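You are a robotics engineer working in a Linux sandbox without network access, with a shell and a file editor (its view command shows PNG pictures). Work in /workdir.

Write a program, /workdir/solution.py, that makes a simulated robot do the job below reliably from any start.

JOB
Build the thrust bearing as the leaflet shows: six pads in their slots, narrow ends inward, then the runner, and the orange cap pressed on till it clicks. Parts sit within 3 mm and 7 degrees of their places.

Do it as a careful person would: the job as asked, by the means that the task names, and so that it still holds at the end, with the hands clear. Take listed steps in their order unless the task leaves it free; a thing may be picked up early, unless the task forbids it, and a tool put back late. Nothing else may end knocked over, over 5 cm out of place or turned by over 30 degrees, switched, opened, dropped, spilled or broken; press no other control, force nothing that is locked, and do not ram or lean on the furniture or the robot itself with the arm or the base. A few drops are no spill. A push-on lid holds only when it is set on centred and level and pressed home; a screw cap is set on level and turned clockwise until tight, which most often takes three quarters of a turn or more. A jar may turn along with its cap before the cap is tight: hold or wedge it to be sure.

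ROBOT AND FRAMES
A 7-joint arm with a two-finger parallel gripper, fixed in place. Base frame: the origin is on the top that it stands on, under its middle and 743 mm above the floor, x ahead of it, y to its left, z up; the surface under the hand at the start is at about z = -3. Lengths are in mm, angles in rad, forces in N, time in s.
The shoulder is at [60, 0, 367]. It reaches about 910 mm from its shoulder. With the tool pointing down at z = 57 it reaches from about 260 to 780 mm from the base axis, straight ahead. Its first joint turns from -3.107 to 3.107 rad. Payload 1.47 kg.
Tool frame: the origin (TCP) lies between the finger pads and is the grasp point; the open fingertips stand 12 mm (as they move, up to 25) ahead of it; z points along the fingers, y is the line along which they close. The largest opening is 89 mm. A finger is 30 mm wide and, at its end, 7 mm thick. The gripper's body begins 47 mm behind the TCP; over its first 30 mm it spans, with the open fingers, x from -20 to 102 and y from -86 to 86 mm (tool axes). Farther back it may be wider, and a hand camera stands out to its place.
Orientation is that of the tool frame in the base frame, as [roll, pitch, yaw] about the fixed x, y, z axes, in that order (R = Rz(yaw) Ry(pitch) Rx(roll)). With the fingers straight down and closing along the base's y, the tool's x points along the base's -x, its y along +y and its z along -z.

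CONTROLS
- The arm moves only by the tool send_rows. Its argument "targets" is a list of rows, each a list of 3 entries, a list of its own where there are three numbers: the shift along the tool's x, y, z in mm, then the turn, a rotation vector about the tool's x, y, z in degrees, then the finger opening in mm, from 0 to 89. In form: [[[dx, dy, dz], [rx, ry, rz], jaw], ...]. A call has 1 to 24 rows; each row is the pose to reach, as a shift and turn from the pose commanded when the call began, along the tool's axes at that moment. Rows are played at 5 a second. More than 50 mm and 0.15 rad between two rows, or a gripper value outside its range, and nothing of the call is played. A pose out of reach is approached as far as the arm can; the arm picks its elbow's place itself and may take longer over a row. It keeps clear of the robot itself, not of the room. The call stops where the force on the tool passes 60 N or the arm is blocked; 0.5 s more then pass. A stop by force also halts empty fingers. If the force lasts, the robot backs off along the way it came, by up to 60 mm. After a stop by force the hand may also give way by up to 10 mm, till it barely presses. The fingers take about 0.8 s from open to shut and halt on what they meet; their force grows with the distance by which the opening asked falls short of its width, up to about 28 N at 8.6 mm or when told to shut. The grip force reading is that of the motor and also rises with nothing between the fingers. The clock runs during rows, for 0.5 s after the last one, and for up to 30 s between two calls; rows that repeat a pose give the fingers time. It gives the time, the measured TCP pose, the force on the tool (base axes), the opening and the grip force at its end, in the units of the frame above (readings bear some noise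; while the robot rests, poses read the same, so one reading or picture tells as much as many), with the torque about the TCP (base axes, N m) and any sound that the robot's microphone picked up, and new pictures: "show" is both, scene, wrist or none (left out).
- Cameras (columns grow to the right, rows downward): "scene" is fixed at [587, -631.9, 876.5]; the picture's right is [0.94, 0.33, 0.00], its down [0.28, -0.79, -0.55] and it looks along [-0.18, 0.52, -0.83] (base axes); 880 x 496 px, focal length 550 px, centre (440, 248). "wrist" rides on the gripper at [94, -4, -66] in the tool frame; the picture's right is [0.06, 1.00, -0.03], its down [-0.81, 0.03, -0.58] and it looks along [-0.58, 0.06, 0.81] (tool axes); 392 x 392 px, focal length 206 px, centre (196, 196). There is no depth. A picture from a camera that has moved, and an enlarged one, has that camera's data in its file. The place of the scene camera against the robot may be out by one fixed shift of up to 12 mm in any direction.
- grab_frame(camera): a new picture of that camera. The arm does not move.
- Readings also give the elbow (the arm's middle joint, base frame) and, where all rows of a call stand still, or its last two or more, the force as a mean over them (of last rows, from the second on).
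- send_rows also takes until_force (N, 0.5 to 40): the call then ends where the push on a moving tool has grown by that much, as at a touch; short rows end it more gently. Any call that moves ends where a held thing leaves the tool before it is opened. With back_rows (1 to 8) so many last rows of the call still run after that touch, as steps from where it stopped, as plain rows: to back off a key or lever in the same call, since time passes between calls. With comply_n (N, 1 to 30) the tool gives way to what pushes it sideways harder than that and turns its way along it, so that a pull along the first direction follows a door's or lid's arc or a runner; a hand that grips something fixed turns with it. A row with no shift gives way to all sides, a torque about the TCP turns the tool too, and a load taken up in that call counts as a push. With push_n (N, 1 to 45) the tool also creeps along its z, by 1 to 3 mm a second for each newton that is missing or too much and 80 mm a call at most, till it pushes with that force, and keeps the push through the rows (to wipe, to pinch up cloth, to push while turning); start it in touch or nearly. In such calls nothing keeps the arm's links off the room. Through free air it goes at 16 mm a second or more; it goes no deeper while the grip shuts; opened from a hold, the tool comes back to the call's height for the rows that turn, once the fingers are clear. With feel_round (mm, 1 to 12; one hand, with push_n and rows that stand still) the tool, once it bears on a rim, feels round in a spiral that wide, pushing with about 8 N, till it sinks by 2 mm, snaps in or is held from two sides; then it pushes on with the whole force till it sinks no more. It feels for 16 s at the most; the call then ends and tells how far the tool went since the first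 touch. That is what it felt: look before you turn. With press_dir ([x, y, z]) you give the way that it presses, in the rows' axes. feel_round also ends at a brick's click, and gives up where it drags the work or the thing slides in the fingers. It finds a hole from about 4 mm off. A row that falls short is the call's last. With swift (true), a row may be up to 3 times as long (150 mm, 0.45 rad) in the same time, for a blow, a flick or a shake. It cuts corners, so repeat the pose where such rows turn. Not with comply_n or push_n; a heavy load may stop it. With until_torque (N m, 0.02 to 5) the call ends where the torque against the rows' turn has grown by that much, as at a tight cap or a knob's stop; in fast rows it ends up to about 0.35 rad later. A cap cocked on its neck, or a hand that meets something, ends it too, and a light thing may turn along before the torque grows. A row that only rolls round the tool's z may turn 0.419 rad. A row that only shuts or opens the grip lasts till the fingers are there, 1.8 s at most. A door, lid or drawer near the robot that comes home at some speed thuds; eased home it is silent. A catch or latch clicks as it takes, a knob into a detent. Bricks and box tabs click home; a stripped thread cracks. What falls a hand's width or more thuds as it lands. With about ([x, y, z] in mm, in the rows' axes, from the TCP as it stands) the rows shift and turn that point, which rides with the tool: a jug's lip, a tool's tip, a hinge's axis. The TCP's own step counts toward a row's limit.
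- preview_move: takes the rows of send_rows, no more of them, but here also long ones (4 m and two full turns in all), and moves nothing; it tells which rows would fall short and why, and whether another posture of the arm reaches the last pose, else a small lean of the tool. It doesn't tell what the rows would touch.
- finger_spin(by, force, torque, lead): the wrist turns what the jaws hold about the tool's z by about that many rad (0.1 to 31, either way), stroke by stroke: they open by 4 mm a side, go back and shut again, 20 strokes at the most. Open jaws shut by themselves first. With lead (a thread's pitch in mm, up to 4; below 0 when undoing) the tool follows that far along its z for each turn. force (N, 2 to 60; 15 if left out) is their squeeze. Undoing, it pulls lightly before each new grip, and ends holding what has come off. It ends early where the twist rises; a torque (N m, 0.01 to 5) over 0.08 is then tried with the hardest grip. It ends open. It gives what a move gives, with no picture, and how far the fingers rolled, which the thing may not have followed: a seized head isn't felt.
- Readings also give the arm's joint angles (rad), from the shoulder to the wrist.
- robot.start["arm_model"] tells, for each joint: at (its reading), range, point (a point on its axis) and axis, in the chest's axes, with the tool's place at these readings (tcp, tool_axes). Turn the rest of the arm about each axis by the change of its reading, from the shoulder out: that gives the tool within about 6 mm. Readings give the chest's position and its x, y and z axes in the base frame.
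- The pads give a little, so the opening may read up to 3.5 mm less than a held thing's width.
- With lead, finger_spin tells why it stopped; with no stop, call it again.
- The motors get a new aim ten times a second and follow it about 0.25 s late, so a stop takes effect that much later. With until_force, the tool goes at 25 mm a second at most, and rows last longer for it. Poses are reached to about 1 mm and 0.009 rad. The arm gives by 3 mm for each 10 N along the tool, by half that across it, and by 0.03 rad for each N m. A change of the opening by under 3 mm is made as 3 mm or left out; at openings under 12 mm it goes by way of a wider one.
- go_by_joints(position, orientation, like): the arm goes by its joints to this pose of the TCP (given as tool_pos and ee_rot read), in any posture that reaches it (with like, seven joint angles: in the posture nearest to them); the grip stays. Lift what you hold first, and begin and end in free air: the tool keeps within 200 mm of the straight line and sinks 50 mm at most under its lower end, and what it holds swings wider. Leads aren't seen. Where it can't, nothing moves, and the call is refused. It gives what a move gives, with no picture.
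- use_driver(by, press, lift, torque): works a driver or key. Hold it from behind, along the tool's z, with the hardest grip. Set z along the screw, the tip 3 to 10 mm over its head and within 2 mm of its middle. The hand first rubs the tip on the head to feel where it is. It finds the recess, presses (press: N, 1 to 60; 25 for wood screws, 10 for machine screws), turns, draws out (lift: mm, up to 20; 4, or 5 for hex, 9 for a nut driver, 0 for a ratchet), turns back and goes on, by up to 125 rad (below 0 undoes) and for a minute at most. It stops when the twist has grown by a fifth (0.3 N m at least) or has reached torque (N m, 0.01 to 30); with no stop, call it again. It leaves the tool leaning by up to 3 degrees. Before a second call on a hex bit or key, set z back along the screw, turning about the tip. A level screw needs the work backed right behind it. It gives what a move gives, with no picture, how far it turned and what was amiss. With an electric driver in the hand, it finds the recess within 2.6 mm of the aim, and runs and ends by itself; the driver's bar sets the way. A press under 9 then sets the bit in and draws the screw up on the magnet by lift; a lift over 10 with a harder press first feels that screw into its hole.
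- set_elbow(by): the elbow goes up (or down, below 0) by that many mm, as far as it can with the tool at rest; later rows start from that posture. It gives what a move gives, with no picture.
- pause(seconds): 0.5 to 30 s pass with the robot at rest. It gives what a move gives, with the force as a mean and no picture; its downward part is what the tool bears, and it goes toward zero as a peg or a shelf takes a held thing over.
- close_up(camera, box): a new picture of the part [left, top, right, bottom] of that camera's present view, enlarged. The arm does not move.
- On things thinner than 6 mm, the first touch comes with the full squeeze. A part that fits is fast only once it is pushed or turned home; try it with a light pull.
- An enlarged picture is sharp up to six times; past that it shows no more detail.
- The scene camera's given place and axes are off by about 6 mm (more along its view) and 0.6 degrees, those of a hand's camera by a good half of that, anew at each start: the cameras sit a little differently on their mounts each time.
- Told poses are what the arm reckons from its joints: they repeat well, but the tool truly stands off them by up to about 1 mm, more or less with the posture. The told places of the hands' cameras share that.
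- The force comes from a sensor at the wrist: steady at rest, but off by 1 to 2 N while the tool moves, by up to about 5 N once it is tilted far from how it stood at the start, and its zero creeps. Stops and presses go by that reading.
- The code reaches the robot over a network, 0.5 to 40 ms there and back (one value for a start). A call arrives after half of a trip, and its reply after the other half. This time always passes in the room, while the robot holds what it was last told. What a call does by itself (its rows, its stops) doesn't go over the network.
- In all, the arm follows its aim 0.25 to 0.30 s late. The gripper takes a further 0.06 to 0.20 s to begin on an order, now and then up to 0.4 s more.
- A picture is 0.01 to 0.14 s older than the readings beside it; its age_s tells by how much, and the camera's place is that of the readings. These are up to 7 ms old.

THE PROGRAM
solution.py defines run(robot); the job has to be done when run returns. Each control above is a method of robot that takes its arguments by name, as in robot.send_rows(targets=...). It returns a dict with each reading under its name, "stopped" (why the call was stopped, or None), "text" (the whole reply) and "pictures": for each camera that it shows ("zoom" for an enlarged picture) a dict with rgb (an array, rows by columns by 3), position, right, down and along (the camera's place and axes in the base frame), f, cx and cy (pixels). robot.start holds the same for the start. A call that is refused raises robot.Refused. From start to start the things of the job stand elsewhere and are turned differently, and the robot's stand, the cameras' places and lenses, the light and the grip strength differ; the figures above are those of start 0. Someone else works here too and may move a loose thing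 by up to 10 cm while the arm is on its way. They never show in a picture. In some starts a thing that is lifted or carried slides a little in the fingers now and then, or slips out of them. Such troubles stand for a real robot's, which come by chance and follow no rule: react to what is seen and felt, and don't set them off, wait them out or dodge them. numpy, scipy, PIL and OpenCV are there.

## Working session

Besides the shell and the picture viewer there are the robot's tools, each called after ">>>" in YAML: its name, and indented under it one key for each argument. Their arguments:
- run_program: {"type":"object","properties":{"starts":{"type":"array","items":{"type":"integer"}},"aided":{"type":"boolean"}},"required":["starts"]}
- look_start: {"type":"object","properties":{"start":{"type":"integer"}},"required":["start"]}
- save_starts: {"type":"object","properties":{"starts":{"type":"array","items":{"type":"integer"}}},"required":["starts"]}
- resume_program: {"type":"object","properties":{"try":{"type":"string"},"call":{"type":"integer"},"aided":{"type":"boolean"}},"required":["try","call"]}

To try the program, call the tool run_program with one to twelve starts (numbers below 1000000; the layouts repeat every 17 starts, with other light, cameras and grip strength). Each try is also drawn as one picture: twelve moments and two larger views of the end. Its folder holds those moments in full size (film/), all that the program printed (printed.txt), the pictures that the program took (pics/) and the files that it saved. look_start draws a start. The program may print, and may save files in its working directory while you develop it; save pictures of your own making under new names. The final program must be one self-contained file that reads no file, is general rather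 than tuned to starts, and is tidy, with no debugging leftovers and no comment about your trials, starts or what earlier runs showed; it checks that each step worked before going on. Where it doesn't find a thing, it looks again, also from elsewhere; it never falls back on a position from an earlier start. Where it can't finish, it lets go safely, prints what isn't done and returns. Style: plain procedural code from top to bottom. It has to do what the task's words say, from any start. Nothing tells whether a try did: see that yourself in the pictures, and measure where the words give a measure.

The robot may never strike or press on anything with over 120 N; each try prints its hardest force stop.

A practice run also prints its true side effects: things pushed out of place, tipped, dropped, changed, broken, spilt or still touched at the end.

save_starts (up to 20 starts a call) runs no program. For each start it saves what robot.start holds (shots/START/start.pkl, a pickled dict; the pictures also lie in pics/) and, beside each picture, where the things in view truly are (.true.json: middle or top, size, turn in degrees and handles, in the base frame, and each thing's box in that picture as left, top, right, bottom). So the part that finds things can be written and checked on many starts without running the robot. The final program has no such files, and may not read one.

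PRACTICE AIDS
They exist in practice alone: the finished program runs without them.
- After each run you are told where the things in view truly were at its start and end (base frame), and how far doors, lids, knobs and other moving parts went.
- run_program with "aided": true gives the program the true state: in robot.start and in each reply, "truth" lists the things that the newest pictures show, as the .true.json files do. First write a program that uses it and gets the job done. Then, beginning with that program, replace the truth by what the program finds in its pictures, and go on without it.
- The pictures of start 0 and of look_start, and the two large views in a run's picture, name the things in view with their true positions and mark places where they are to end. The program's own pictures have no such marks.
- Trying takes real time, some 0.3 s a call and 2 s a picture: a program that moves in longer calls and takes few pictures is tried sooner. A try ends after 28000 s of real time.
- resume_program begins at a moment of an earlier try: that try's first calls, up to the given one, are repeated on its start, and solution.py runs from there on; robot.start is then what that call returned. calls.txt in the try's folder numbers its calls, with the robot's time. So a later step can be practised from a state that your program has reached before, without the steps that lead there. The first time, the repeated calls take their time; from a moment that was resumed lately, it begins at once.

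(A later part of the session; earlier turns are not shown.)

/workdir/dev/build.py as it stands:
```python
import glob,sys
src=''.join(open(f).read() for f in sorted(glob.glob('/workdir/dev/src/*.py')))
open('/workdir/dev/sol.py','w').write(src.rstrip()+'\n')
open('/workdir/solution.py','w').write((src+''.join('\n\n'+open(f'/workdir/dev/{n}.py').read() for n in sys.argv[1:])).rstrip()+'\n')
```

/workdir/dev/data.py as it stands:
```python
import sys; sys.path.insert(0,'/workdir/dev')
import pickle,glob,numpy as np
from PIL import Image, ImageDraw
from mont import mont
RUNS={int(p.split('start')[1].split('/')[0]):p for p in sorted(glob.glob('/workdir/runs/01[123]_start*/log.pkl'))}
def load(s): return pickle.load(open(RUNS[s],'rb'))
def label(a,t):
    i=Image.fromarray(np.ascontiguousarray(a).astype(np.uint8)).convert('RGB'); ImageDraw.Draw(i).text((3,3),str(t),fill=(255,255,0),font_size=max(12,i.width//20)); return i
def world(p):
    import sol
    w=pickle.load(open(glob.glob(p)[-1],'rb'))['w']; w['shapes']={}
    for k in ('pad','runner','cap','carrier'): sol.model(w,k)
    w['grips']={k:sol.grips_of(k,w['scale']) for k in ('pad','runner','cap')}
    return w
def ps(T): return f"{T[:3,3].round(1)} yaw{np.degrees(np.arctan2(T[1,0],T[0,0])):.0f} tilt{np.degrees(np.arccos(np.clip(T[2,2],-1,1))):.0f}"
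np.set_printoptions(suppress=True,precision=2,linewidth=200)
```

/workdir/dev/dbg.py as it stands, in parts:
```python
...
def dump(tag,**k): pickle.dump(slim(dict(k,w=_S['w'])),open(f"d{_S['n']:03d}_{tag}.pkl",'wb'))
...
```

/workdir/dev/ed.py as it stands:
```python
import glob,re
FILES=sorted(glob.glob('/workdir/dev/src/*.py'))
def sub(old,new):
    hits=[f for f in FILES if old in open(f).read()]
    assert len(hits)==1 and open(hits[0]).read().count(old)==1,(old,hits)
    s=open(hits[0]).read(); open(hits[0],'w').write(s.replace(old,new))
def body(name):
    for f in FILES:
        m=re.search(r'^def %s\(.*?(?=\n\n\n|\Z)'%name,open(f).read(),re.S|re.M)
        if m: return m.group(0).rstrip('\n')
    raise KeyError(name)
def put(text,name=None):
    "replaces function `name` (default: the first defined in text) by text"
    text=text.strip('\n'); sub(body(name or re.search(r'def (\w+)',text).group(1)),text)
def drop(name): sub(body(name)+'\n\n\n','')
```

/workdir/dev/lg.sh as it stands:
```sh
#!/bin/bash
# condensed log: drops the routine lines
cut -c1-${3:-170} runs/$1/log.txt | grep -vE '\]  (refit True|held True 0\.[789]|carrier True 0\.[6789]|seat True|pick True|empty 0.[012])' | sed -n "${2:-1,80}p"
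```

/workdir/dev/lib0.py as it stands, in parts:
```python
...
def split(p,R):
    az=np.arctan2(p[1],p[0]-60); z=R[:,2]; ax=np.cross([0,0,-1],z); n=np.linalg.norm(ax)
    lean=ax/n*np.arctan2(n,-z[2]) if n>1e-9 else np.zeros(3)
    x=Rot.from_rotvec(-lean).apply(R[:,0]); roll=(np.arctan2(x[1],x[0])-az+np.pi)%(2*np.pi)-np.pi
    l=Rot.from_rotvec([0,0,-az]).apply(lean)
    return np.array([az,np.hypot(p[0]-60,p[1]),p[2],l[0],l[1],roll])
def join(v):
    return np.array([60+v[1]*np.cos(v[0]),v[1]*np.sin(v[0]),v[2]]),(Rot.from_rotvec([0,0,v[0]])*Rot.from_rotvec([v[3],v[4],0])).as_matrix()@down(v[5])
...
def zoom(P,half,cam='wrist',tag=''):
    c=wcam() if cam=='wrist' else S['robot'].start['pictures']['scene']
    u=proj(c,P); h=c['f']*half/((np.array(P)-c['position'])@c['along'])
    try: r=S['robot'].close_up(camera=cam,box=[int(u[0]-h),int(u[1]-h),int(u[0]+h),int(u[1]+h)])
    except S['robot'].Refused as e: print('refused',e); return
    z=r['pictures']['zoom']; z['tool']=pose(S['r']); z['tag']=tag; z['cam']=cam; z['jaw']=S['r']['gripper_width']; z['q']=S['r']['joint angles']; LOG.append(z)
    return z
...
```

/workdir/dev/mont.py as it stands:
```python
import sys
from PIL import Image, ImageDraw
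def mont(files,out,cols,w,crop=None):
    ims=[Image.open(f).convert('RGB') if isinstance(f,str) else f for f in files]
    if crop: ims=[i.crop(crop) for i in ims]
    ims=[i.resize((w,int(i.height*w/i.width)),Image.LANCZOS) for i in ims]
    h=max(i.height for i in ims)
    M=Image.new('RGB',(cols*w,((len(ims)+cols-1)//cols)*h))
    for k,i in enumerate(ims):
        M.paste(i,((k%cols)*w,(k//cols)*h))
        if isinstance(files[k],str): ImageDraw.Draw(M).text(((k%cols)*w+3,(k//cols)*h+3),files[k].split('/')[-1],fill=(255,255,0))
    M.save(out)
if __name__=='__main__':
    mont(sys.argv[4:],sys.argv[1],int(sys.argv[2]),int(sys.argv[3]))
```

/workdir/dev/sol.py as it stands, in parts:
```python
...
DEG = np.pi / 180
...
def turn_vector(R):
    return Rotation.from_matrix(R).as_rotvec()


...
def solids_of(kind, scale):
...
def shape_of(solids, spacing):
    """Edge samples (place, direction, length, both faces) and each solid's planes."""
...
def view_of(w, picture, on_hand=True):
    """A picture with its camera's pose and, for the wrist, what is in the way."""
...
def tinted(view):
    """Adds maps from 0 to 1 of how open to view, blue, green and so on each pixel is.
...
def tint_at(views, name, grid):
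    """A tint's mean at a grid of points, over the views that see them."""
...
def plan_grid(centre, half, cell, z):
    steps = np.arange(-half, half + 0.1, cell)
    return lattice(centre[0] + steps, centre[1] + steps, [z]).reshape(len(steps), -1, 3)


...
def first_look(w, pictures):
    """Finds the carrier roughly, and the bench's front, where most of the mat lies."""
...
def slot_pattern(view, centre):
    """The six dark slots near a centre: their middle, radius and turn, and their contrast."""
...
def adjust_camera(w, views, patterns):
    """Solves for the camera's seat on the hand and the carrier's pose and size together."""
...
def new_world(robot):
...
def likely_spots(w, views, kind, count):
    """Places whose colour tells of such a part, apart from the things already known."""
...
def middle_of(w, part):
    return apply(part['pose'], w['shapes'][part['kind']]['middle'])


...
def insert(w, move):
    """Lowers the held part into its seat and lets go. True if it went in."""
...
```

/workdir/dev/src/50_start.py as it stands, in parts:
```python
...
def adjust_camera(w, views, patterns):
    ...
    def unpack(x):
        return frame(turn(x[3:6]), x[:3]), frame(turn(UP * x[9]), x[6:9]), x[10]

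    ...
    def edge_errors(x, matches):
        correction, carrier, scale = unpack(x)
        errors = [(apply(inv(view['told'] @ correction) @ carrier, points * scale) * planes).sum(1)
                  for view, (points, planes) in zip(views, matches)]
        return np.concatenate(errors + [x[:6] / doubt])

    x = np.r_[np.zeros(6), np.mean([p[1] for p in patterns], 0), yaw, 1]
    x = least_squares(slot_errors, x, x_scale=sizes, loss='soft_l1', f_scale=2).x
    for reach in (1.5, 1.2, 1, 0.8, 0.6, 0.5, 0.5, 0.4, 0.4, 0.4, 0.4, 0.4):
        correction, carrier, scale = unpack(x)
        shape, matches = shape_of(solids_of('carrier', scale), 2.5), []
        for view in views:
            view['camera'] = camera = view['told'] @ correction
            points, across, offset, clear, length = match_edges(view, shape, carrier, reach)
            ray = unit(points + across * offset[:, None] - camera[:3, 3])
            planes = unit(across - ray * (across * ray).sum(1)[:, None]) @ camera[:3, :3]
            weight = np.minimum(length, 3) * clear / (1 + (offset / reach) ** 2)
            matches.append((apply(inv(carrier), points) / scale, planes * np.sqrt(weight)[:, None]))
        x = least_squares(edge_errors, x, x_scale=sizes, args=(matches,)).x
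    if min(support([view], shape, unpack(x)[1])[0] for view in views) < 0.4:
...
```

>>> run_program:
  starts: [0,1,2,3,4,5,8,11]

```text
start 0: the program ran to its end; ended at 793 s after 480 calls; force stops 0; side effects: none; picture: runs/018_start0/film.png
truly, at the start (base frame, mm): pad carrier middle [438.0, -165.0, 43.0], turned -48.0 degrees; thrust pad middle [230.0, -21.0, 20.0], turned 58.0 degrees; thrust pad middle [282.0, 83.0, 20.0], turned -27.0 degrees; thrust pad middle [368.0, 120.0, 20.0], turned 53.0 degrees; thrust pad middle [335.0, -25.0, 20.0], turned -95.0 degrees; thrust pad middle [435.0, 17.0, 19.0], turned -142.0 degrees; thrust pad middle [371.0, 19.0, 22.0], turned -88.0 degrees; carbon runner middle [666.0, -237.0, 24.0], turned -110.0 degrees; orange keeper cap middle [569.0, -412.0, 5.0], turned 135.0 degrees
truly, at the end (base frame, mm): pad carrier middle [438.0, -165.0, 43.0], turned -48.0 degrees; thrust pad middle [452.0, -124.0, 29.0], turned 72.0 degrees; thrust pad middle [409.0, -133.0, 29.0], turned 132.0 degrees; thrust pad middle [481.0, -157.0, 29.0], turned 12.0 degrees; thrust pad middle [424.0, -207.0, 29.0], turned -108.0 degrees; thrust pad middle [467.0, -197.0, 29.0], turned -48.0 degrees; carbon runner middle [438.0, -166.0, 59.0], turned -99.0 degrees; orange keeper cap middle [438.0, -165.0, 86.0], turned 141.0 degrees; runner board middle [602.0, -271.0, 2.0], turned -38.0 degrees
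The bearing is built.
done 8 survey refused lay lay lay survey noplan noplan survey noplan noplan survey noplan noplan survey noclick

start 1: the program ran to its end; ended at 617 s after 370 calls; force stops 0; side effects: none; picture: runs/018_start1/film.png
truly, at the start (base frame, mm): pad carrier middle [461.0, -267.0, 33.0], turned -55.0 degrees; thrust pad middle [474.0, -380.0, 12.0], turned 57.0 degrees; thrust pad middle [344.0, -5.0, 2.0], turned 61.0 degrees; thrust pad middle [610.0, -401.0, 12.0], turned 93.0 degrees; thrust pad middle [511.0, -473.0, 12.0], turned 148.0 degrees; thrust pad middle [595.0, -457.0, 13.0], turned -68.0 degrees; thrust pad middle [314.0, -58.0, 13.0], turned -133.0 degrees; carbon runner middle [428.0, -130.0, 18.0], turned -147.0 degrees; orange keeper cap middle [295.0, -92.0, 10.0], turned 98.0 degrees; runner board middle [382.0, -107.0, -3.0], turned -47.0 degrees; pad board middle [580.0, -420.0, 1.0], turned -68.0 degrees; thrust bearing leaflet middle [698.0, -135.0, 125.0], turned -58.0 degrees
truly, at the end (base frame, mm): pad carrier middle [558.0, -248.0, 33.0], turned -55.0 degrees; thrust pad middle [581.0, -279.0, 21.0], turned -55.0 degrees; thrust pad middle [536.0, -216.0, 21.0], turned 125.0 degrees; thrust pad middle [543.0, -283.0, 21.0], turned -114.0 degrees; thrust pad middle [520.0, -251.0, 21.0], turned -175.0 degrees; carbon runner middle [558.0, -248.0, 47.0], turned -163.0 degrees; orange keeper cap middle [558.0, -248.0, 71.0], turned 102.0 degrees; runner board middle [382.0, -107.0, -3.0], turned -47.0 degrees; pad board middle [580.0, -420.0, 1.0], turned -68.0 degrees
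The bearing is built.
done 8 survey held lower held lower held lower held lower lay noclick

start 2: the program ran to its end; ended at 955 s after 498 calls; force stops 0; side effects: none; picture: runs/018_start2/film.png
truly, at the start (base frame, mm): pad carrier middle [452.0, 227.0, 35.0], turned 0.0 degrees; thrust pad middle [159.0, 143.0, 5.0], turned -52.0 degrees; thrust pad middle [269.0, 228.0, 12.0], turned -73.0 degrees; thrust pad middle [260.0, 137.0, 13.0], turned -130.0 degrees; thrust pad middle [203.0, 289.0, 13.0], turned 4.0 degrees; thrust pad middle [316.0, 228.0, 14.0], turned -3.0 degrees; thrust pad middle [334.0, 357.0, 2.0], turned 153.0 degrees; carbon runner middle [653.0, 238.0, 17.0], turned 85.0 degrees; orange keeper cap middle [750.0, 245.0, 4.0], turned 111.0 degrees; thrust bearing leaflet middle [415.0, 528.0, 123.0], turned -1.0 degrees; pad board middle [274.0, 230.0, 1.0], turned -3.0 degrees; valve strainer middle [142.0, 569.0, 30.0], turned -37.0 degrees
truly, at the end (base frame, mm): pad carrier middle [452.0, 227.0, 35.0], turned 0.0 degrees; thrust pad middle [219.0, 79.0, 5.0], turned 149.0 degrees; thrust pad middle [472.0, 191.0, 22.0], turned -60.0 degrees; thrust pad middle [410.0, 227.0, 22.0], turned -180.0 degrees; thrust pad middle [431.0, 263.0, 22.0], turned 120.0 degrees; thrust pad middle [493.0, 227.0, 22.0], turned 0.0 degrees; thrust pad middle [431.0, 191.0, 22.0], turned -120.0 degrees; carbon runner middle [653.0, 238.0, 17.0], turned 85.0 degrees; orange keeper cap middle [750.0, 245.0, 4.0], turned 111.0 degrees; runner board middle [648.0, 202.0, -4.0], turned -7.0 degrees; pad board middle [274.0, 230.0, 1.0], turned -3.0 degrees
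Not in place: pad, runner, cap.
done 5 survey STOP:the held thing left the t travel lower survey lay STOP:the held thing left the t travel lower survey lay noplan noplan survey noplan noplan survey noplan noplan survey noplan noplan survey noplan noplan

start 3: the program ran to its end; ended at 612 s after 394 calls; force stops 0; side effects: none; picture: runs/018_start3/film.png
truly, at the start (base frame, mm): pad carrier middle [518.0, -59.0, 43.0], turned -37.0 degrees; thrust pad middle [356.0, 63.0, 18.0], turned -166.0 degrees; thrust pad middle [408.0, -22.0, 19.0], turned 136.0 degrees; thrust pad middle [449.0, 198.0, 11.0], turned 22.0 degrees; thrust pad middle [249.0, 36.0, 19.0], turned -55.0 degrees; thrust pad middle [446.0, 172.0, 11.0], turned 72.0 degrees; thrust pad middle [417.0, 74.0, 19.0], turned -120.0 degrees; carbon runner middle [740.0, -129.0, 24.0], turned -59.0 degrees; orange keeper cap middle [661.0, -56.0, 15.0], turned -124.0 degrees; pad board middle [378.0, 70.0, 7.0], turned -35.0 degrees; valve strainer middle [431.0, 442.0, 34.0], turned -78.0 degrees
truly, at the end (base frame, mm): pad carrier middle [518.0, -59.0, 43.0], turned -37.0 degrees; thrust pad middle [478.0, -76.0, 29.0], turned -157.0 degrees; thrust pad middle [484.0, -33.0, 29.0], turned 142.0 degrees; thrust pad middle [523.0, -16.0, 29.0], turned 83.0 degrees; thrust pad middle [559.0, -42.0, 29.0], turned 23.0 degrees; thrust pad middle [553.0, -86.0, 29.0], turned -37.0 degrees; thrust pad middle [513.0, -103.0, 29.0], turned -97.0 degrees; carbon runner middle [518.0, -59.0, 59.0], turned -45.0 degrees; orange keeper cap middle [518.0, -59.0, 86.0], turned -132.0 degrees; runner board middle [677.0, -134.0, 1.0], turned -29.0 degrees; pad board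 middle [378.0, 70.0, 7.0], turned -35.0 degrees
The bearing is built.
done 8 survey lay lay lay noclick

start 4: the program ran to its end; ended at 749 s after 446 calls; force stops 0; side effects: none; picture: runs/018_start4/film.png
truly, at the start (base frame, mm): pad carrier middle [355.0, -410.0, 33.0], turned 99.0 degrees; thrust pad middle [641.0, -359.0, 13.0], turned 17.0 degrees; thrust pad middle [595.0, -370.0, 15.0], turned 81.0 degrees; thrust pad middle [589.0, -496.0, 13.0], turned -78.0 degrees; thrust pad middle [500.0, -349.0, 13.0], turned -49.0 degrees; thrust pad middle [512.0, -382.0, 14.0], turned 161.0 degrees; thrust pad middle [466.0, -423.0, 13.0], turned 148.0 degrees; carbon runner middle [152.0, -383.0, 19.0], turned 172.0 degrees; orange keeper cap middle [217.0, -251.0, 11.0], turned -6.0 degrees; pad board middle [548.0, -394.0, 2.0], turned 161.0 degrees
truly, at the end (base frame, mm): pad carrier middle [355.0, -410.0, 33.0], turned 99.0 degrees; thrust pad middle [385.0, -386.0, 21.0], turned 40.0 degrees; thrust pad middle [350.0, -373.0, 21.0], turned 99.0 degrees; thrust pad middle [391.0, -424.0, 21.0], turned -21.0 degrees; thrust pad middle [320.0, -397.0, 21.0], turned 160.0 degrees; carbon runner middle [355.0, -411.0, 47.0], turned 162.0 degrees; orange keeper cap middle [355.0, -410.0, 71.0], turned 9.0 degrees; pad board middle [548.0, -394.0, 2.0], turned 161.0 degrees
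The bearing is built.
done 8 survey lay noplan noplan survey noplan noplan survey lay lay STOP:the held thing left the t travel lower survey noclick

start 5: the program ran to its end; ended at 603 s after 373 calls; force stops 0; side effects: none; picture: runs/018_start5/film.png
truly, at the start (base frame, mm): pad carrier middle [514.0, -218.0, 38.0], turned 174.0 degrees; thrust pad middle [654.0, -120.0, 18.0], turned -47.0 degrees; thrust pad middle [605.0, -311.0, 8.0], turned 136.0 degrees; thrust pad middle [785.0, -216.0, 8.0], turned 165.0 degrees; thrust pad middle [751.0, -114.0, 8.0], turned 78.0 degrees; thrust pad middle [635.0, -208.0, 19.0], turned -163.0 degrees; thrust pad middle [695.0, -268.0, 18.0], turned 5.0 degrees; carbon runner middle [306.0, -295.0, 23.0], turned -170.0 degrees; orange keeper cap middle [419.0, -303.0, 15.0], turned -150.0 degrees; runner board middle [326.0, -245.0, 2.0], turned -172.0 degrees
truly, at the end (base frame, mm): pad carrier middle [514.0, -218.0, 38.0], turned 174.0 degrees; thrust pad middle [530.0, -253.0, 26.0], turned -64.0 degrees; thrust pad middle [499.0, -183.0, 26.0], turned 114.0 degrees; thrust pad middle [553.0, -222.0, 26.0], turned -6.0 degrees; thrust pad middle [537.0, -188.0, 26.0], turned 54.0 degrees; carbon runner middle [515.0, -219.0, 52.0], turned -153.0 degrees; orange keeper cap middle [514.0, -218.0, 77.0], turned -156.0 degrees; pad board middle [673.0, -197.0, 7.0], turned -163.0 degrees; runner board middle [326.0, -245.0, 2.0], turned -172.0 degrees
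The bearing is built.
done 8 cal cal survey refit pick lay refit pick lay noclick

start 8: the program ran to its end; ended at 1158 s after 656 calls; force stops 0; side effects: none; picture: runs/018_start8/film.png
truly, at the start (base frame, mm): pad carrier middle [417.0, -188.0, 37.0], turned 125.0 degrees; thrust pad middle [613.0, -352.0, 5.0], turned -11.0 degrees; thrust pad middle [520.0, -430.0, 16.0], turned -51.0 degrees; thrust pad middle [340.0, 85.0, 5.0], turned 151.0 degrees; thrust pad middle [516.0, -322.0, 16.0], turned 129.0 degrees; thrust pad middle [466.0, -364.0, 16.0], turned 129.0 degrees; thrust pad middle [421.0, -327.0, 8.0], turned 44.0 degrees; carbon runner middle [268.0, -90.0, 21.0], turned 33.0 degrees; orange keeper cap middle [325.0, -7.0, 12.0], turned 77.0 degrees; runner board middle [277.0, -70.0, -1.0], turned 132.0 degrees; thrust bearing leaflet middle [636.0, -94.0, 126.0], turned -51.0 degrees; valve strainer middle [440.0, 224.0, 34.0], turned -14.0 degrees
truly, at the end (base frame, mm): pad carrier middle [417.0, -188.0, 37.0], turned 125.0 degrees; thrust pad middle [399.0, -225.0, 24.0], turned -115.0 degrees; thrust pad middle [458.0, -184.0, 24.0], turned 4.0 degrees; thrust pad middle [458.0, 54.0, 5.0], turned -163.0 degrees; thrust pad middle [235.0, -502.0, 8.0], turned -112.0 degrees; thrust pad middle [393.0, -153.0, 24.0], turned 125.0 degrees; thrust pad middle [435.0, -150.0, 24.0], turned 65.0 degrees; carbon runner middle [268.0, -90.0, 21.0], turned 33.0 degrees; orange keeper cap middle [325.0, -7.0, 12.0], turned 77.0 degrees; pad board middle [493.0, -397.0, 3.0], turned 129.0 degrees; runner board middle [277.0, -70.0, -1.0], turned 132.0 degrees
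Not in place: pad, pad, runner, cap.
done 4 survey STOP:the held thing left the t held lower survey STOP:the held thing left the t travel lower survey lay pick lay pick lay lay lay STOP:stopped in row 9: the hel lower survey noplan noplan survey noplan noplan survey noplan noplan survey noplan noplan survey lay refit pick survey noplan noplan

start 11: the program ran to its end; ended at 530 s after 311 calls; force stops 0; side effects: none; picture: runs/018_start11/film.png
truly, at the start (base frame, mm): pad carrier middle [435.0, -57.0, 39.0], turned -25.0 degrees; thrust pad middle [226.0, -27.0, 9.0], turned -77.0 degrees; thrust pad middle [273.0, 44.0, 18.0], turned -171.0 degrees; thrust pad middle [330.0, 84.0, 18.0], turned -159.0 degrees; thrust pad middle [351.0, 169.0, 8.0], turned -33.0 degrees; thrust pad middle [334.0, 39.0, 19.0], turned 138.0 degrees; thrust pad middle [448.0, 72.0, 9.0], turned -115.0 degrees; carbon runner middle [648.0, -127.0, 24.0], turned -117.0 degrees; orange keeper cap middle [630.0, -273.0, 5.0], turned 35.0 degrees; runner board middle [584.0, -158.0, 3.0], turned -40.0 degrees; pad board middle [304.0, 65.0, 7.0], turned -42.0 degrees
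truly, at the end (base frame, mm): pad carrier middle [435.0, -57.0, 39.0], turned -25.0 degrees; thrust pad middle [432.0, -18.0, 27.0], turned 96.0 degrees; thrust pad middle [439.0, -96.0, 27.0], turned -86.0 degrees; thrust pad middle [471.0, -73.0, 27.0], turned -25.0 degrees; thrust pad middle [400.0, -41.0, 27.0], turned 155.0 degrees; thrust pad middle [404.0, -79.0, 27.0], turned -144.0 degrees; carbon runner middle [436.0, -57.0, 53.0], turned -131.0 degrees; orange keeper cap middle [435.0, -57.0, 78.0], turned 36.0 degrees; runner board middle [584.0, -158.0, 3.0], turned -40.0 degrees; pad board middle [304.0, 65.0, 7.0], turned -42.0 degrees
The bearing is built.
done 8 survey lay noclick
```

```bash
cd /workdir; export OMP_NUM_THREADS=1 OPENBLAS_NUM_THREADS=1; tail -22 runs/018_start3/log.txt | cut -c1-1300; for s in 0 2 4 8; do echo == $s; for n in $(grep 'PLAN 4.0 None' runs/018_start$s/log.txt | sed 's/\[\([0-9]*\).*/\1/' | sed -n '1p;$p'); do python3 dev/t5.py runs/018_start$s/d${n}_plan.pkl pad 4 | sed 's/np.float64//g' | cut -c1-140; done; done
```

```text
[352 538s]  carrier True 0.81 1955 d[ 0.0  0.5 -0.0] r[-0.0 -0.0 -0.2]
[352 538s]  seat True runner d[ 0.0  0.1 -0.1] r[-0.1 -0.1 -0.0] 0.86
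[358 547s]  locate [518.4 -59.3  51.1] 3 -> [518.7 -59.6  51.0] yaw83 tilt0 0.65 4.7s
[358 547s] find_carrier 3 [518.7 -59.7  25.9] yaw23 tilt0
[358 547s]  seat True runner d[ 0.1  0.3 -0.0] r[ 0.0 -0.1 -0.1] 0.65
[358 547s] PLAN 8.0 cap [661.3 -55.9   6.6] yaw-150 tilt0 w28 cost0.6 lean0/0 camx0.5 -> SEAT 1.0s
[361 560s]  refit True 0.82 d[ 0.2 -0.2 -0.3] r[ 0.0 -0.2  1.2]
[363 564s]  refit True 0.88 d[-0.1  0.0  0.0] r[0.1 0.1 0.3]
[369 573s]  pick True jaw -0.5 F27.2
[371 575s]  held True 0.91 1 d[-0.6 -0.8  0.9] r[-0.2  0.0 -0.2] jaw -0.5
[372 575s]  carrier True 0.7 1746 d[-0.1 -0.3  0.0] r[ 0.0 -0.0  0.6]
[374 576s]  held True 0.91 1 d[-0.3  0.0 -0.0] r[ 0.0 -0.2 -0.1] jaw -0.5
[375 576s]  carrier True 0.67 1601 d[0.0 0.0 0.0] r[ 0.0 -0.0 -0.1]
[377 579s]  lower 9.2 d[0.4 0.5 9.2] r[-0.2 -0.0  0.5] [0.3, 0.6, 0.2] True
[383 585s]  carrier True 0.6 1980 d[0.2 0.3 0.0] r[0.0 0.0 0.0]
[385 587s] PUSH [519.0, -60.1, 118.8] [-17.9, -4.7, 44.3] ['stopped', 'text', 'clock', 'tool_pos', 'ee_rot', 'ft_force', 'mean force', 'moment', 'gripper_width', 'gripper_force', 'joint angles', 'elbow', "joints allow a turn about the tool's z of", 'chest position', 'chest axes', 'heard', 'pictures'] "clock: 591.0\ntool_pos: [519.0, -60.1, 118.8]\nee_rot: [-3.14, 0.0, -1.689]\nft_force: [-17.9, -4.7, 44.3]\nmean force: [-15.64, -4.35, 39.2]\nmoment: [-0.26, 0.66, -0.05]\ngripper_width: 0.0\ngripper_force: 21.7\njoint angles: [-1.417, 1.464, 1.518, 2.152, -1.51, 1.47, 2.419]\nelbow: [156.0, -280.1, 395.9]\njoints allow a turn about the tool's z of: [0.524, -5.411]\nchest position: [-0.1, 0.2, 367.1]\nchest axes: [[1.0, 0.0, 0.0008], [0.0, 1.0, -0.0001], [-0.0008, 0.0001, 1.0]]\nheard: snap"
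[386 594s]  press False
[387 594s]  carrier True 0.68 1864 d[-0.3  0.0  0.0] r[ 0.0 -0.0  0.1]
[387 594s]  seat True cap d[-0.0  0.6 -0.3] r[ 0.2 -0.4 -0.3] 0.86
[393 603s]  locate [518.5 -59.6  53.7] 3 -> [518.4 -59.4  54.4] yaw83 tilt0 0.72 4.9s
[393 603s] find_carrier 3 [518.6 -59.6  25.9] yaw23 tilt0
[393 603s]  seat True cap d[-0.3  0.1  0.8] r[ 0.4 -0.7 -0.0] 0.81
== 0
== 2
== 4
[ 593.9 -372.8   15. ] yaw-54 tilt90 in board [-36.2 -35.3  22.1] yaw146 tilt90
Counter({'things': 2250, 'ok': 18, 'ik': 5})
[((1.0), 22, (4.5)), ((0.9), 22, (4.5)), ((0.9), 22, (4.5)), ((0.9), 22, (4.3)), ((0.9), 22, (4.3)), ((0.9), 22, (4.8))]
[ 594.1 -372.7   15. ] yaw-60 tilt90 in board [-36.4 -35.5  22. ] yaw140 tilt90
Counter({'things': 2256, 'ok': 19, 'ik': 5})
[((1.0), 22, (4.5)), ((1.0), 22, (4.3)), ((1.0), 22, (4.3)), ((1.0), 22, (3.0)), ((1.0), 22, (3.0)), ((1.0), 22, (2.8))]
== 8
[457.4  54.9   7.4] yaw-163 tilt180 in board [ 372.2 -256.8   14.3] yaw68 tilt180
Counter({'room': 1441, 'things': 50})
[((10.2), 28, (1.6)), ((10.2), 28, (1.6)), ((10.1), 28, (1.5)), ((10.1), 28, (1.5)), ((10.1), 28, (1.6)), ((10.1), 28, (1.6))]
[457.4  54.7   7.3] yaw-163 tilt180 in board [ 372.  -256.7   14.2] yaw68 tilt180
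Counter({'room': 1350, 'things': 48})
[((10.0), 28, (1.6)), ((10.0), 28, (1.6)), ((10.0), 28, (1.5)), ((10.0), 28, (1.5)), ((10.0), 28, (1.6)), ((10.0), 28, (1.6))]
```

```bash
cd /workdir && for s in 0 2; do echo == $s; dev/lg.sh 018_start$s 1,400 140 | grep -E 'locate|missing|STOP|map' | grep -vE 'locate \[ ?43[78]\.[0-9] -16|locate \[45[12]\.[0-9] 226' | awk '{ if ($0 ~ /locate/ && $(NF-1)<0.42) n++; else { if(n) print "   ("n" low)"; n=0; print } }' | sed -n '4,34p' | cut -c1-120; done
```

```text
== 0
[59 72s]  locate [372.0  16.0  20.7] 3 -> [371.5  18.9  21.9] yaw-120 tilt90 0.85 0.9s
[59 72s]  locate [332.0 -28.0  20.7] 3 -> [334.7 -24.9  19.3] yaw-95 tilt0 0.88 0.9s
[59 72s]  locate [368.0 120.0  20.7] 3 -> [368.0 119.7  19.3] yaw53 tilt0 0.85 0.9s
[59 72s]  locate [226.0 -20.0  20.7] 2 -> [229.7 -21.4  19.4] yaw58 tilt1 0.91 0.6s
[59 72s]  locate [280.0  84.0  20.7] 3 -> [282.3  82.4  19.3] yaw-27 tilt0 0.86 1.1s
[65 86s] survey missing [0, 0, 1]
[219 363s]  locate [ 377.8 -374.7   19.6] 3 -> [ 377.0 -368.2   11.8] yaw-84 tilt90 0.82 0.8s
[245 402s]  locate [ 377.9 -373.2   11.7] 3 -> [ 377.9 -372.8   11.5] yaw-113 tilt90 0.85 0.8s
[274 450s]  locate [ 380.3 -373.9    9.0] 3 -> [ 380.6 -372.7    8.9] yaw-60 tilt0 0.85 1.1s
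[344 554s] map 10 [517.2 695.7] leaf mid [709.0   2.6] -48 board [334.0  14.0  -3.4] yaw136 tilt0 3261
[350 564s]  locate [ 568.0 -408.0   12.4] 3 -> [ 568.4 -412.3    5.8] yaw-11 tilt0 0.86 0.6s
[356 571s] survey missing [0, 0, 0]
[373 606s] map 12 [516.7 695.9] leaf mid [708.7   2.7] -49 board [334.0  14.0  -3.4] yaw136 tilt0 3324
[379 619s]  locate [ 564.0 -402.0   12.4] 3 -> [ 568.5 -412.7    5.2] yaw-50 tilt0 0.87 0.5s
[385 627s] survey missing [0, 0, 0]
[402 657s] map 12 [517.8 695.5] leaf mid [710.7  -1.3] -49 board [334.0  14.0  -3.4] yaw136 tilt0 3258
[408 668s]  locate [ 572.0 -412.0   12.4] 3 -> [ 568.3 -412.3    5.3] yaw150 tilt0 0.88 0.7s
[414 676s] survey missing [0, 0, 0]
[431 709s] map 12 [517.9 695.4] leaf mid [708.7   0.7] -49 board [334.0  14.0  -3.4] yaw136 tilt0 3048
[437 719s]  locate [ 566.0 -404.0   12.4] 3 -> [ 568.2 -412.3    5.5] yaw-83 tilt1 0.83 0.6s
[443 726s] survey missing [0, 0, 0]
== 2
[65 100s]  locate [316.0 226.0  13.9] 3 -> [316.2 227.2  13.8] yaw-3 tilt0 0.89 0.9s
[65 100s]  locate [334.0 354.0  13.9] 3 -> [333.9 356.1   2.3] yaw153 tilt0 0.79 0.9s
[65 100s]  locate [272.0 228.0  13.9] 3 -> [268.7 227.9  12.1] yaw-73 tilt39 0.85 0.9s
[65 100s]  locate [258.0 134.0  13.9] 3 -> [260.1 136.7  12.9] yaw-130 tilt0 0.86 0.9s
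[65 100s]  locate [200.0 290.0  13.9] 3 -> [203.0 288.6  12.7] yaw4 tilt3 0.89 0.8s
[65 100s]  locate [156.0 144.0  13.9] 1 -> [159.4 144.6   6.0] yaw47 tilt90 0.84 0.3s
[71 114s] survey missing [0, 0, 0]
[175 299s] STOP go_by_joints the held thing left the tool; the commanded pose is now the measured one [324.1, 247.8, 151
[187 319s] map 10 [488.7 695.8] leaf mid [413.0 528.0] -1 board [274.0 230.0  -9.1] yaw177 tilt0 4131
[193 333s]  locate [286.0 276.0  13.9] 3 -> [284.7 275.1  12.6] yaw57 tilt180 0.85 0.8s
[199 344s] survey missing [0, 0, 0]
[212 371s] STOP go_by_joints the held thing left the tool; the commanded pose is now the measured one [266.3, 114.8, 131
[224 388s] map 12 [504.4 695.0] leaf mid [413.0 528.0] -1 board [276.0 230.0  -9.1] yaw177 tilt0 4020
   (1 low)
[239 421s]  locate [402.0 420.0  13.9] 3 -> [390.1 431.3  11.4] yaw-102 tilt82 0.46 0.8s
[239 421s]  locate [378.0 420.0  13.9] 3 -> [386.0 431.3  11.6] yaw-84 tilt82 0.46 0.9s
   (38 low)
[251 439s] survey missing [1, 0, 0]
[279 515s]  locate [562.8 -13.5   5.5] 3 -> [562.8 -13.6   4.7] yaw-44 tilt90 0.85 0.8s
[315 567s] map 12 [504.4 694.1] leaf mid [413.0 528.0] -1 board [276.0 230.0  -9.1] yaw177 tilt0 4287
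[321 580s]  locate [658.0 240.0  13.9] 3 -> [653.1 237.1  17.0] yaw9 tilt1 0.63 1.2s
[327 587s]  locate [748.0 246.0   5.9] 3 -> [750.1 244.6   4.1] yaw10 tilt25 0.74 0.6s
   (1 low)
[341 601s]  locate [380.0 420.0  13.9] 3 -> [390.2 431.1  12.0] yaw-91 tilt81 0.51 1.0s
   (39 low)
[353 618s] survey missing [1, 0, 0]
[364 661s] map 12 [513.4 693.5] leaf mid [413.0 528.0] -1 board [274.0 230.0  -9.1] yaw177 tilt0 3906
[370 670s]  locate [652.0 238.0  13.9] 3 -> [653.3 237.6  17.0] yaw-140 tilt0 0.67 1.2s
[376 678s]  locate [748.0 246.0   5.9] 3 -> [749.8 244.7   4.0] yaw-2 tilt26 0.86 0.5s
   (41 low)
[398 714s] survey missing [1, 0, 0]
```

```bash
cd /workdir && export OMP_NUM_THREADS=1 OPENBLAS_NUM_THREADS=1; cat > dev/mos.py <<'E'
# mos.py dump[:n] ... -> /tmp/a.jpg plan mosaics with clutter (red), spots (yellow), loose (cyan)
from data import *
from sol import *
def mosaic(p,n=0):
    w=world(p); vs=[tinted(v) for v in w['overviews'][-n:]]
    g=plan_grid(w['middle'],520,2,w['floor']+10); 
    for v in vs:
        for c in range(3): v['tints'][c]=v['rgb'][...,c].astype(np.float32)
    im=Image.fromarray(np.dstack([tint_at(vs,c,g) for c in range(3)]).astype(np.uint8).transpose(1,0,2)[::-1]); d=ImageDraw.Draw(im)
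    px=lambda P:((P[0]-g[0,0,0])/2,520-(P[1]-g[0,0,1])/2)
    for P in w['clutter'][:len(w['clutter'])//3]: d.point(px(P),fill=(255,0,0))
    def ring(P,c,r=8): x,y=px(P); d.ellipse([x-r,y-r,x+r,y+r],outline=c)
    for q in w['loose']: ring(middle_of(w,q),(0,255,255))
    for P in likely_spots(w,vs[-5:],'pad',4): ring(P,(255,255,0))
    for v in vs: ring(v['camera'][:3,3],(255,0,255),2)
    ring(w['shoulder'],(255,255,255),30)
    return im,w
if __name__=='__main__':
    ims=[np.array(mosaic(a.split(':')[0],int((a+':0').split(':')[1]))[0]) for a in sys.argv[1:]]
    Image.fromarray(np.hstack(ims)).save('/tmp/a.jpg',quality=90)
E
ls runs/018_start8/d*plan.pkl | tail -2; python3 dev/mos.py runs/018_start0/d356_plan.pkl runs/018_start2/d224_map.pkl:5 $(ls runs/018_start8/d*plan.pkl | tail -1)
```

```text
runs/018_start8/d612_plan.pkl
runs/018_start8/d655_plan.pkl
```

View /tmp/a.jpg

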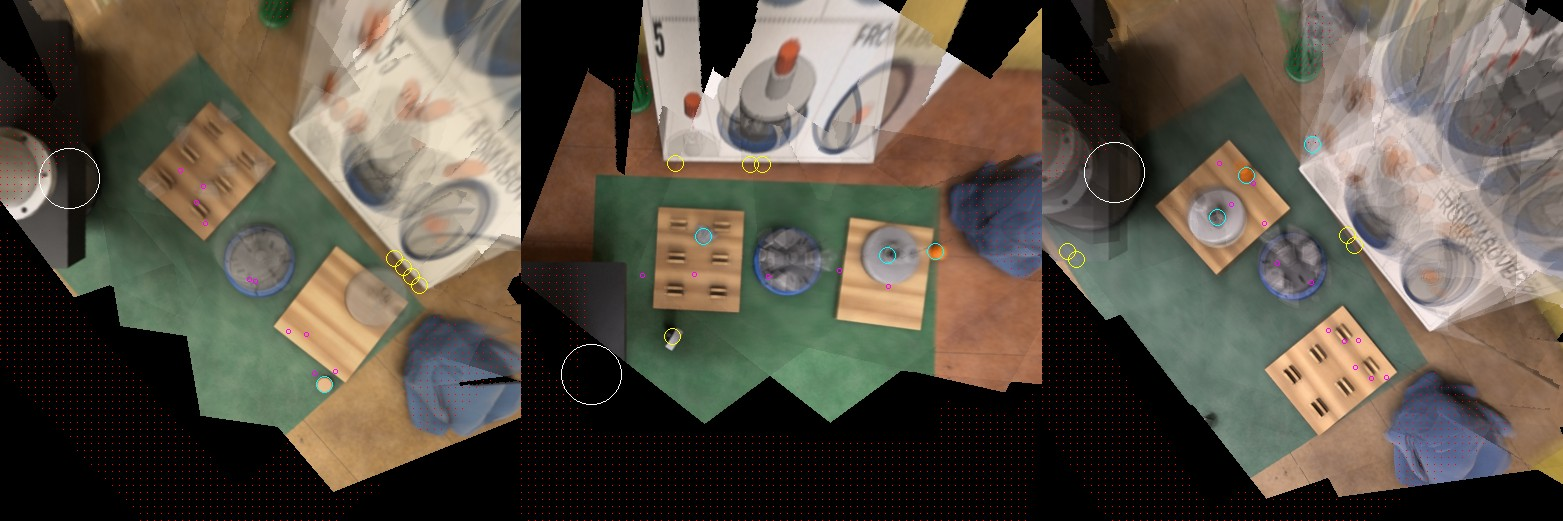

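```bash
cd /workdir; export OMP_NUM_THREADS=1 OPENBLAS_NUM_THREADS=1; python3 dev/t5.py runs/018_start0/d356_plan.pkl cap | cut -c1-100| head -2; grep -m3 'locate \[2[12]' runs/018_start2/log.txt | cut -c1-120; grep -E 'STOP' -A8 runs/018_start8/log.txt | grep -E 'STOP|locate.* 0\.[6-9]' | cut -c1-175 | sed 's/the commanded pose is now the measured on//' | head -8; echo; grep -B3 -A1 -m2 'held False' runs/018_start1/log.txt | cut -c1-150; head -6 runs/018_start5/log.txt | cut -c1-120
```

```text
[ 568.3 -412.4   -2.6] yaw-11 tilt0 in board [-463.5  148.     0.8] yaw-148 tilt0
Counter({'things': 4445})
[224 388s]  locate [222.0  76.0  13.9] 0 -> [-0.1  0.0  2.6] yaw0 tilt0 0.0 0.0s
[239 421s]  locate [222.0  76.0  13.9] 0 -> [-0.1  0.0  2.6] yaw0 tilt0 0.0 0.0s
[239 421s]  locate [228.0 422.0  13.9] 3 -> [231.7 412.6  12.4] yaw-91 tilt45 0.3 0.8s
[88 137s] STOP go_by_joints the held thing left the tool; e [385.9, -142.3, 135.3]
[106 163s]  locate [394.0 -64.0  16.1] 3 -> [391.5 -62.7  18.4] yaw3 tilt90 0.9 1.0s
[112 175s]  locate [ 416.9 -187.1   45.4] 3 -> [ 416.9 -187.3   45.4] yaw-175 tilt0 0.86 1.0s
[170 267s] STOP go_by_joints the held thing left the tool; e [368.3, 37.9, 136.0]
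[189 300s]  locate [444.0  54.0  16.1] 3 -> [457.5  54.9   4.8] yaw-163 tilt180 0.91 0.9s
[195 309s]  locate [ 416.9 -187.1   45.4] 3 -> [ 416.8 -187.1   45.8] yaw4 tilt0 0.76 1.6s
[342 546s] STOP send_rows stopped in row 9: the held thing left the tool; e [258.8, -447.0, 86.2]
[364 574s]  locate [ 546.0 -154.0   16.1] 3 -> [ 554.4 -143.5   13.2] yaw-150 tilt87 0.42 0.9s

[185 330s]  pick True jaw -0.2 F27.0
[187 331s]  held True 0.86 1 d[-0.1 -0.9  0.7] r[-0.0  0.1  1.3] jaw -0.2
[188 331s]  carrier True 0.79 1545 d[-0.2 -0.2  0.0] r[0.0 0.0 0.0]
[190 335s]  held False 0.44 156 d[0.0 0.0 0.0] r[0.0 0.0 0.0] jaw -0.2
[190 335s]  lower None d[-0.8  0.2 13.5] r[-0.3 -0.0 -0.1] [-0.3, -0.4, -1.5] False
[193 339s]  held True 0.87 1 d[-0.1  0.1  0.3] r[0.1 0.0 0.0] jaw -0.2
[194 339s]  carrier True 0.78 1533 d[ 0.0 -0.1  0.0] r[ 0.0  0.0 -0.0]
[196 343s]  held False 0.48 156 d[0.0 0.0 0.0] r[0.0 0.0 0.0] jaw -0.2
[196 343s]  lower None d[ 0.1  0.1 13.4] r[ 0.4 -0.1 -0.1] [-0.4, 0.3, -1.4] False
[4 9s] spot_carrier [ 516.0 -224.0   23.4]
[20 30s] calibrate False [0.0 0.0 0.0] [ 524.0 -220.0   23.4] yaw0 tilt0 1.0
[22 31s] spot_carrier [ 516.0 -224.0   23.4]
[38 50s] calibrate False [0.0 0.0 0.0] [ 524.0 -220.0   23.4] yaw0 tilt0 1.0
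[40 52s] spot_carrier [ 516.0 -224.0   23.4]
[56 71s] calibrate True [-0.5 -2.8 -9.1] [ 514.6 -216.4   23.2] yaw54 tilt0 0.933
```

```bash
cd /workdir && ls runs/018_start5/pics | head -8 | tr '\n' ' '; python3 - <<'E'
from PIL import Image
import glob
fs=sorted(glob.glob('/workdir/runs/018_start5/pics/*zoom*.png'))[:8]+['/workdir/runs/018_start1/o190_held.jpg','/workdir/runs/018_start1/o187_held.jpg']
im=Image.new('RGB',(1500,600))
for k,f in enumerate(fs): im.paste(Image.open(f).resize((300,300)),(300*(k%5),300*(k//5)))
im.save('/tmp/a.jpg',quality=90)
E
```

```text
000_scene.json 000_scene.png 000_wrist.json 000_wrist.png 005_wrist.json 005_wrist.png 007_zoom.json 007_zoom.png 
```

View /tmp/a.jpg

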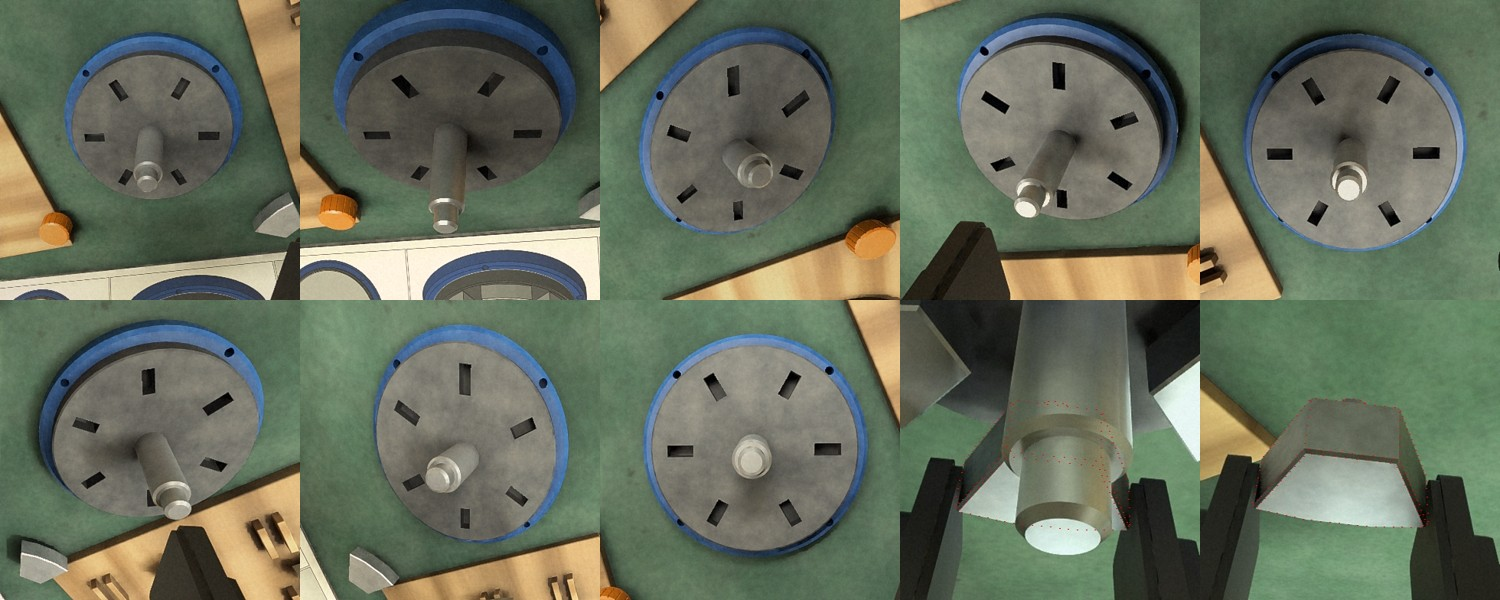

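```bash
cd /workdir && export OMP_NUM_THREADS=1 OPENBLAS_NUM_THREADS=1; cat runs/018_start5/pics/007_zoom.json | tr -d ' \n' | cut -c1-400; echo; cat >> dev/data.py <<'E'
def picview(w,f,jaw=89):
    import json,sol
    j=json.load(open(f[:-3]+'json')); j['rgb']=np.array(Image.open(f).convert('RGB'))
    w['reading']['gripper_width']=jaw; v=sol.view_of(w,j); v['tool']=v['told']@np.linalg.inv(w['mount']); return v
E
cat > /tmp/t.py <<'E'
import sys; sys.path.insert(0,'/workdir/dev')
from data import *
import sol; from sol import *
w=world('runs/018_start5/d*_map.pkl'); print(w['correction'][:3,3],turn_vector(w['correction'][:3,:3])/DEG); fs=sorted(glob.glob('runs/018_start5/pics/*zoom.png'))
_s=sol.support
def sp(*a): r=_s(*a); print(round(r[0],2),end=' '); return r
sol.support=sp
for k in (0,8,16):
    w['correction']=np.eye(4); views=[picview(w,f) for f in fs[k:k+8]]; c=np.array([516,-224,23.4]); P=[]
    for v in views:
        P.append(slot_pattern(v,c)); c=np.median([p[1] for p in P],0)
    print([(round(float(p[0]),2),int(p[1][0]),int(p[1][1]),round(float(p[2]),1),round(p[3]/DEG)) for p in P])
    print(adjust_camera(w,views,P),w['correction'][:3,3],w['carrier'][:3,3],w['scale'])
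E
python3 /tmp/t.py
```

```text
{"position":[538.3,-101.3,240.1],"right":[0.9816,-0.1724,-0.0818],"down":[-0.0938,-0.8095,0.5796],"along":[-0.1662,-0.5613,-0.8108],"f":487.6,"cx":164.7,"cy":233.3,"age_s":0.114}

[-0.5  -2.84 -9.14] [-0.18 -0.35 -0.16]
[(0.32, 516, -220, 37.0, 54), (0.33, 515, -222, 37.0, 54), (0.32, 511, -214, 37.0, 54), (0.32, 511, -220, 37.0, 54), (0.33, 513, -215, 37.0, 54), (0.3, 518, -218, 38.8, 54), (0.32, 520, -214, 37.0, 54), (0.32, 516, -218, 37.0, 54)]
0.71 0.71 0.75 0.59 0.83 0.36 0.77 0.82 False [0. 0. 0.] [ 514.63 -216.42   23.18] 0.9327067357994738
[(0.31, 515, -221, 37.0, 54), (0.33, 515, -223, 37.0, 54), (0.33, 511, -215, 37.0, 54), (0.32, 512, -221, 37.0, 54), (0.33, 514, -215, 37.0, 54), (0.3, 519, -218, 38.8, 54), (0.32, 520, -212, 37.0, 54), (0.33, 516, -219, 37.0, 54)]
0.54 0.36 0.35 0.7 0.8 0.69 0.72 0.81 False [0. 0. 0.] [ 514.63 -216.42   23.18] 0.9327067357994738
[(0.32, 515, -220, 37.0, 54), (0.33, 515, -222, 37.0, 54), (0.33, 510, -215, 37.0, 54), (0.32, 511, -220, 37.0, 54), (0.33, 513, -215, 38.2, 52), (0.3, 518, -218, 37.0, 54), (0.32, 521, -213, 37.0, 54), (0.33, 516, -218, 37.0, 54)]
0.67 0.61 0.46 0.7 0.68 0.68 0.62 0.82 True [-0.5  -2.84 -9.14] [ 514.63 -216.42   23.18] 0.9327067357994738
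```

```bash
cd /workdir && export OMP_NUM_THREADS=1 OPENBLAS_NUM_THREADS=1; cat > dev/t6.py <<'E'
# calibration replay
from data import *
import sol,os; from sol import *
from multiprocessing import Pool
sets=[(d,0) for d in sorted(glob.glob('/workdir/runs/01[234568]_*'))]+[('/workdir/runs/018_start5',8),('/workdir/runs/018_start5',16)]
class R: pass
def job(a):
    d,k=a; s=int(d.split('start')[1]); r=R(); r.start=pickle.load(open(f'/workdir/shots/{s}/start.pkl','rb')); w=new_world(r); first_look(w,r.start['pictures'])
    fs=sorted(glob.glob(d+'/pics/*zoom.png'),key=lambda f:int(os.path.basename(f).split('_')[0])); views=[picview(w,f) for f in fs[k:k+8]]; c=w['carrier'][:3,3]; P=[]
    for v in views:
        P.append(slot_pattern(v,c)); c=np.median([p[1] for p in P],0)
    out=[]; _s=support
    def sp(*a): r=_s(*a); out.append(r[0]); return r
    sol.support=sp; ok=adjust_camera(w,views,P)
    return f"{d[14:17]}/{s}:{min(out[-8:]):.2f}/{np.mean(out[-8:]):.2f}"+('' if ok else '!')
print(' '.join(Pool(2).map(job,sets,1)))
E
time python3 dev/t6.py
```

```text
012/1:0.74/0.78 012/10:0.75/0.79 012/11:0.14/0.19! 012/12:0.75/0.80 012/13:0.69/0.76 012/14:0.77/0.81 012/2:0.59/0.69 012/3:0.57/0.74 012/4:0.53/0.74 012/6:0.73/0.79 012/7:0.79/0.83 012/9:0.74/0.79 013/15:0.68/0.80 013/16:0.13/0.23! 013/23:0.68/0.77 013/25:0.70/0.80 013/47:0.63/0.76 013/54:0.78/0.82 013/55:0.77/0.81 014/10:0.76/0.79 014/8:0.69/0.79 015/11:0.75/0.81 015/2:0.48/0.71 015/8:0.15/0.29! 016/0:0.61/0.71 016/11:0.74/0.81 016/2:0.62/0.71 016/8:0.63/0.78 018/0:0.57/0.71 018/1:0.47/0.68 018/11:0.67/0.80 018/2:0.63/0.70 018/3:0.68/0.75 018/4:0.66/0.77 018/5:0.36/0.69! 018/8:0.71/0.80 018/5:0.35/0.62! 018/5:0.46/0.65
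real	0m22.621s
user	0m43.414s
sys	0m0.558s
```

```bash
cd /workdir/dev && export OMP_NUM_THREADS=1 OPENBLAS_NUM_THREADS=1; python3 - <<'E'
from ed import *
sub("""    for reach in (1.5, 1.2, 1, 0.8, 0.6, 0.5, 0.5, 0.4, 0.4, 0.4, 0.4, 0.4):
        correction, carrier, scale = unpack(x)
        shape, matches = shape_of(solids_of('carrier', scale), 2.5), []
""","""    rounds = [(slice(-6, None), reach) for reach in (2.5, 2, 2, 1.5, 1.5, 1, 1, 0.7)]
    for used, reach in rounds + [(slice(None), reach) for reach in (1, 0.8, 0.6, 0.5, 0.5) + (0.4,) * 7]:
        correction, carrier, scale = unpack(x)
        shape, matches = shape_of(solids_of('carrier', scale)[used], 2.5), []
""")
E
cd ..; python3 dev/build.py dbg; python3 dev/t6.py
```

```text
012/1:0.74/0.78 012/10:0.75/0.79 012/11:0.14/0.19! 012/12:0.75/0.80 012/13:0.69/0.76 012/14:0.77/0.81 012/2:0.58/0.69 012/3:0.57/0.74 012/4:0.53/0.74 012/6:0.73/0.79 012/7:0.79/0.83 012/9:0.74/0.79 013/15:0.68/0.80 013/16:0.14/0.24! 013/23:0.68/0.77 013/25:0.70/0.80 013/47:0.63/0.76 013/54:0.78/0.82 013/55:0.77/0.81 014/10:0.76/0.79 014/8:0.70/0.79 015/11:0.76/0.81 015/2:0.48/0.71 015/8:0.14/0.34! 016/0:0.61/0.71 016/11:0.74/0.81 016/2:0.62/0.71 016/8:0.63/0.79 018/0:0.57/0.71 018/1:0.46/0.68 018/11:0.66/0.80 018/2:0.63/0.70 018/3:0.68/0.75 018/4:0.65/0.77 018/5:0.36/0.69! 018/8:0.71/0.80 018/5:0.35/0.62! 018/5:0.47/0.65
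```

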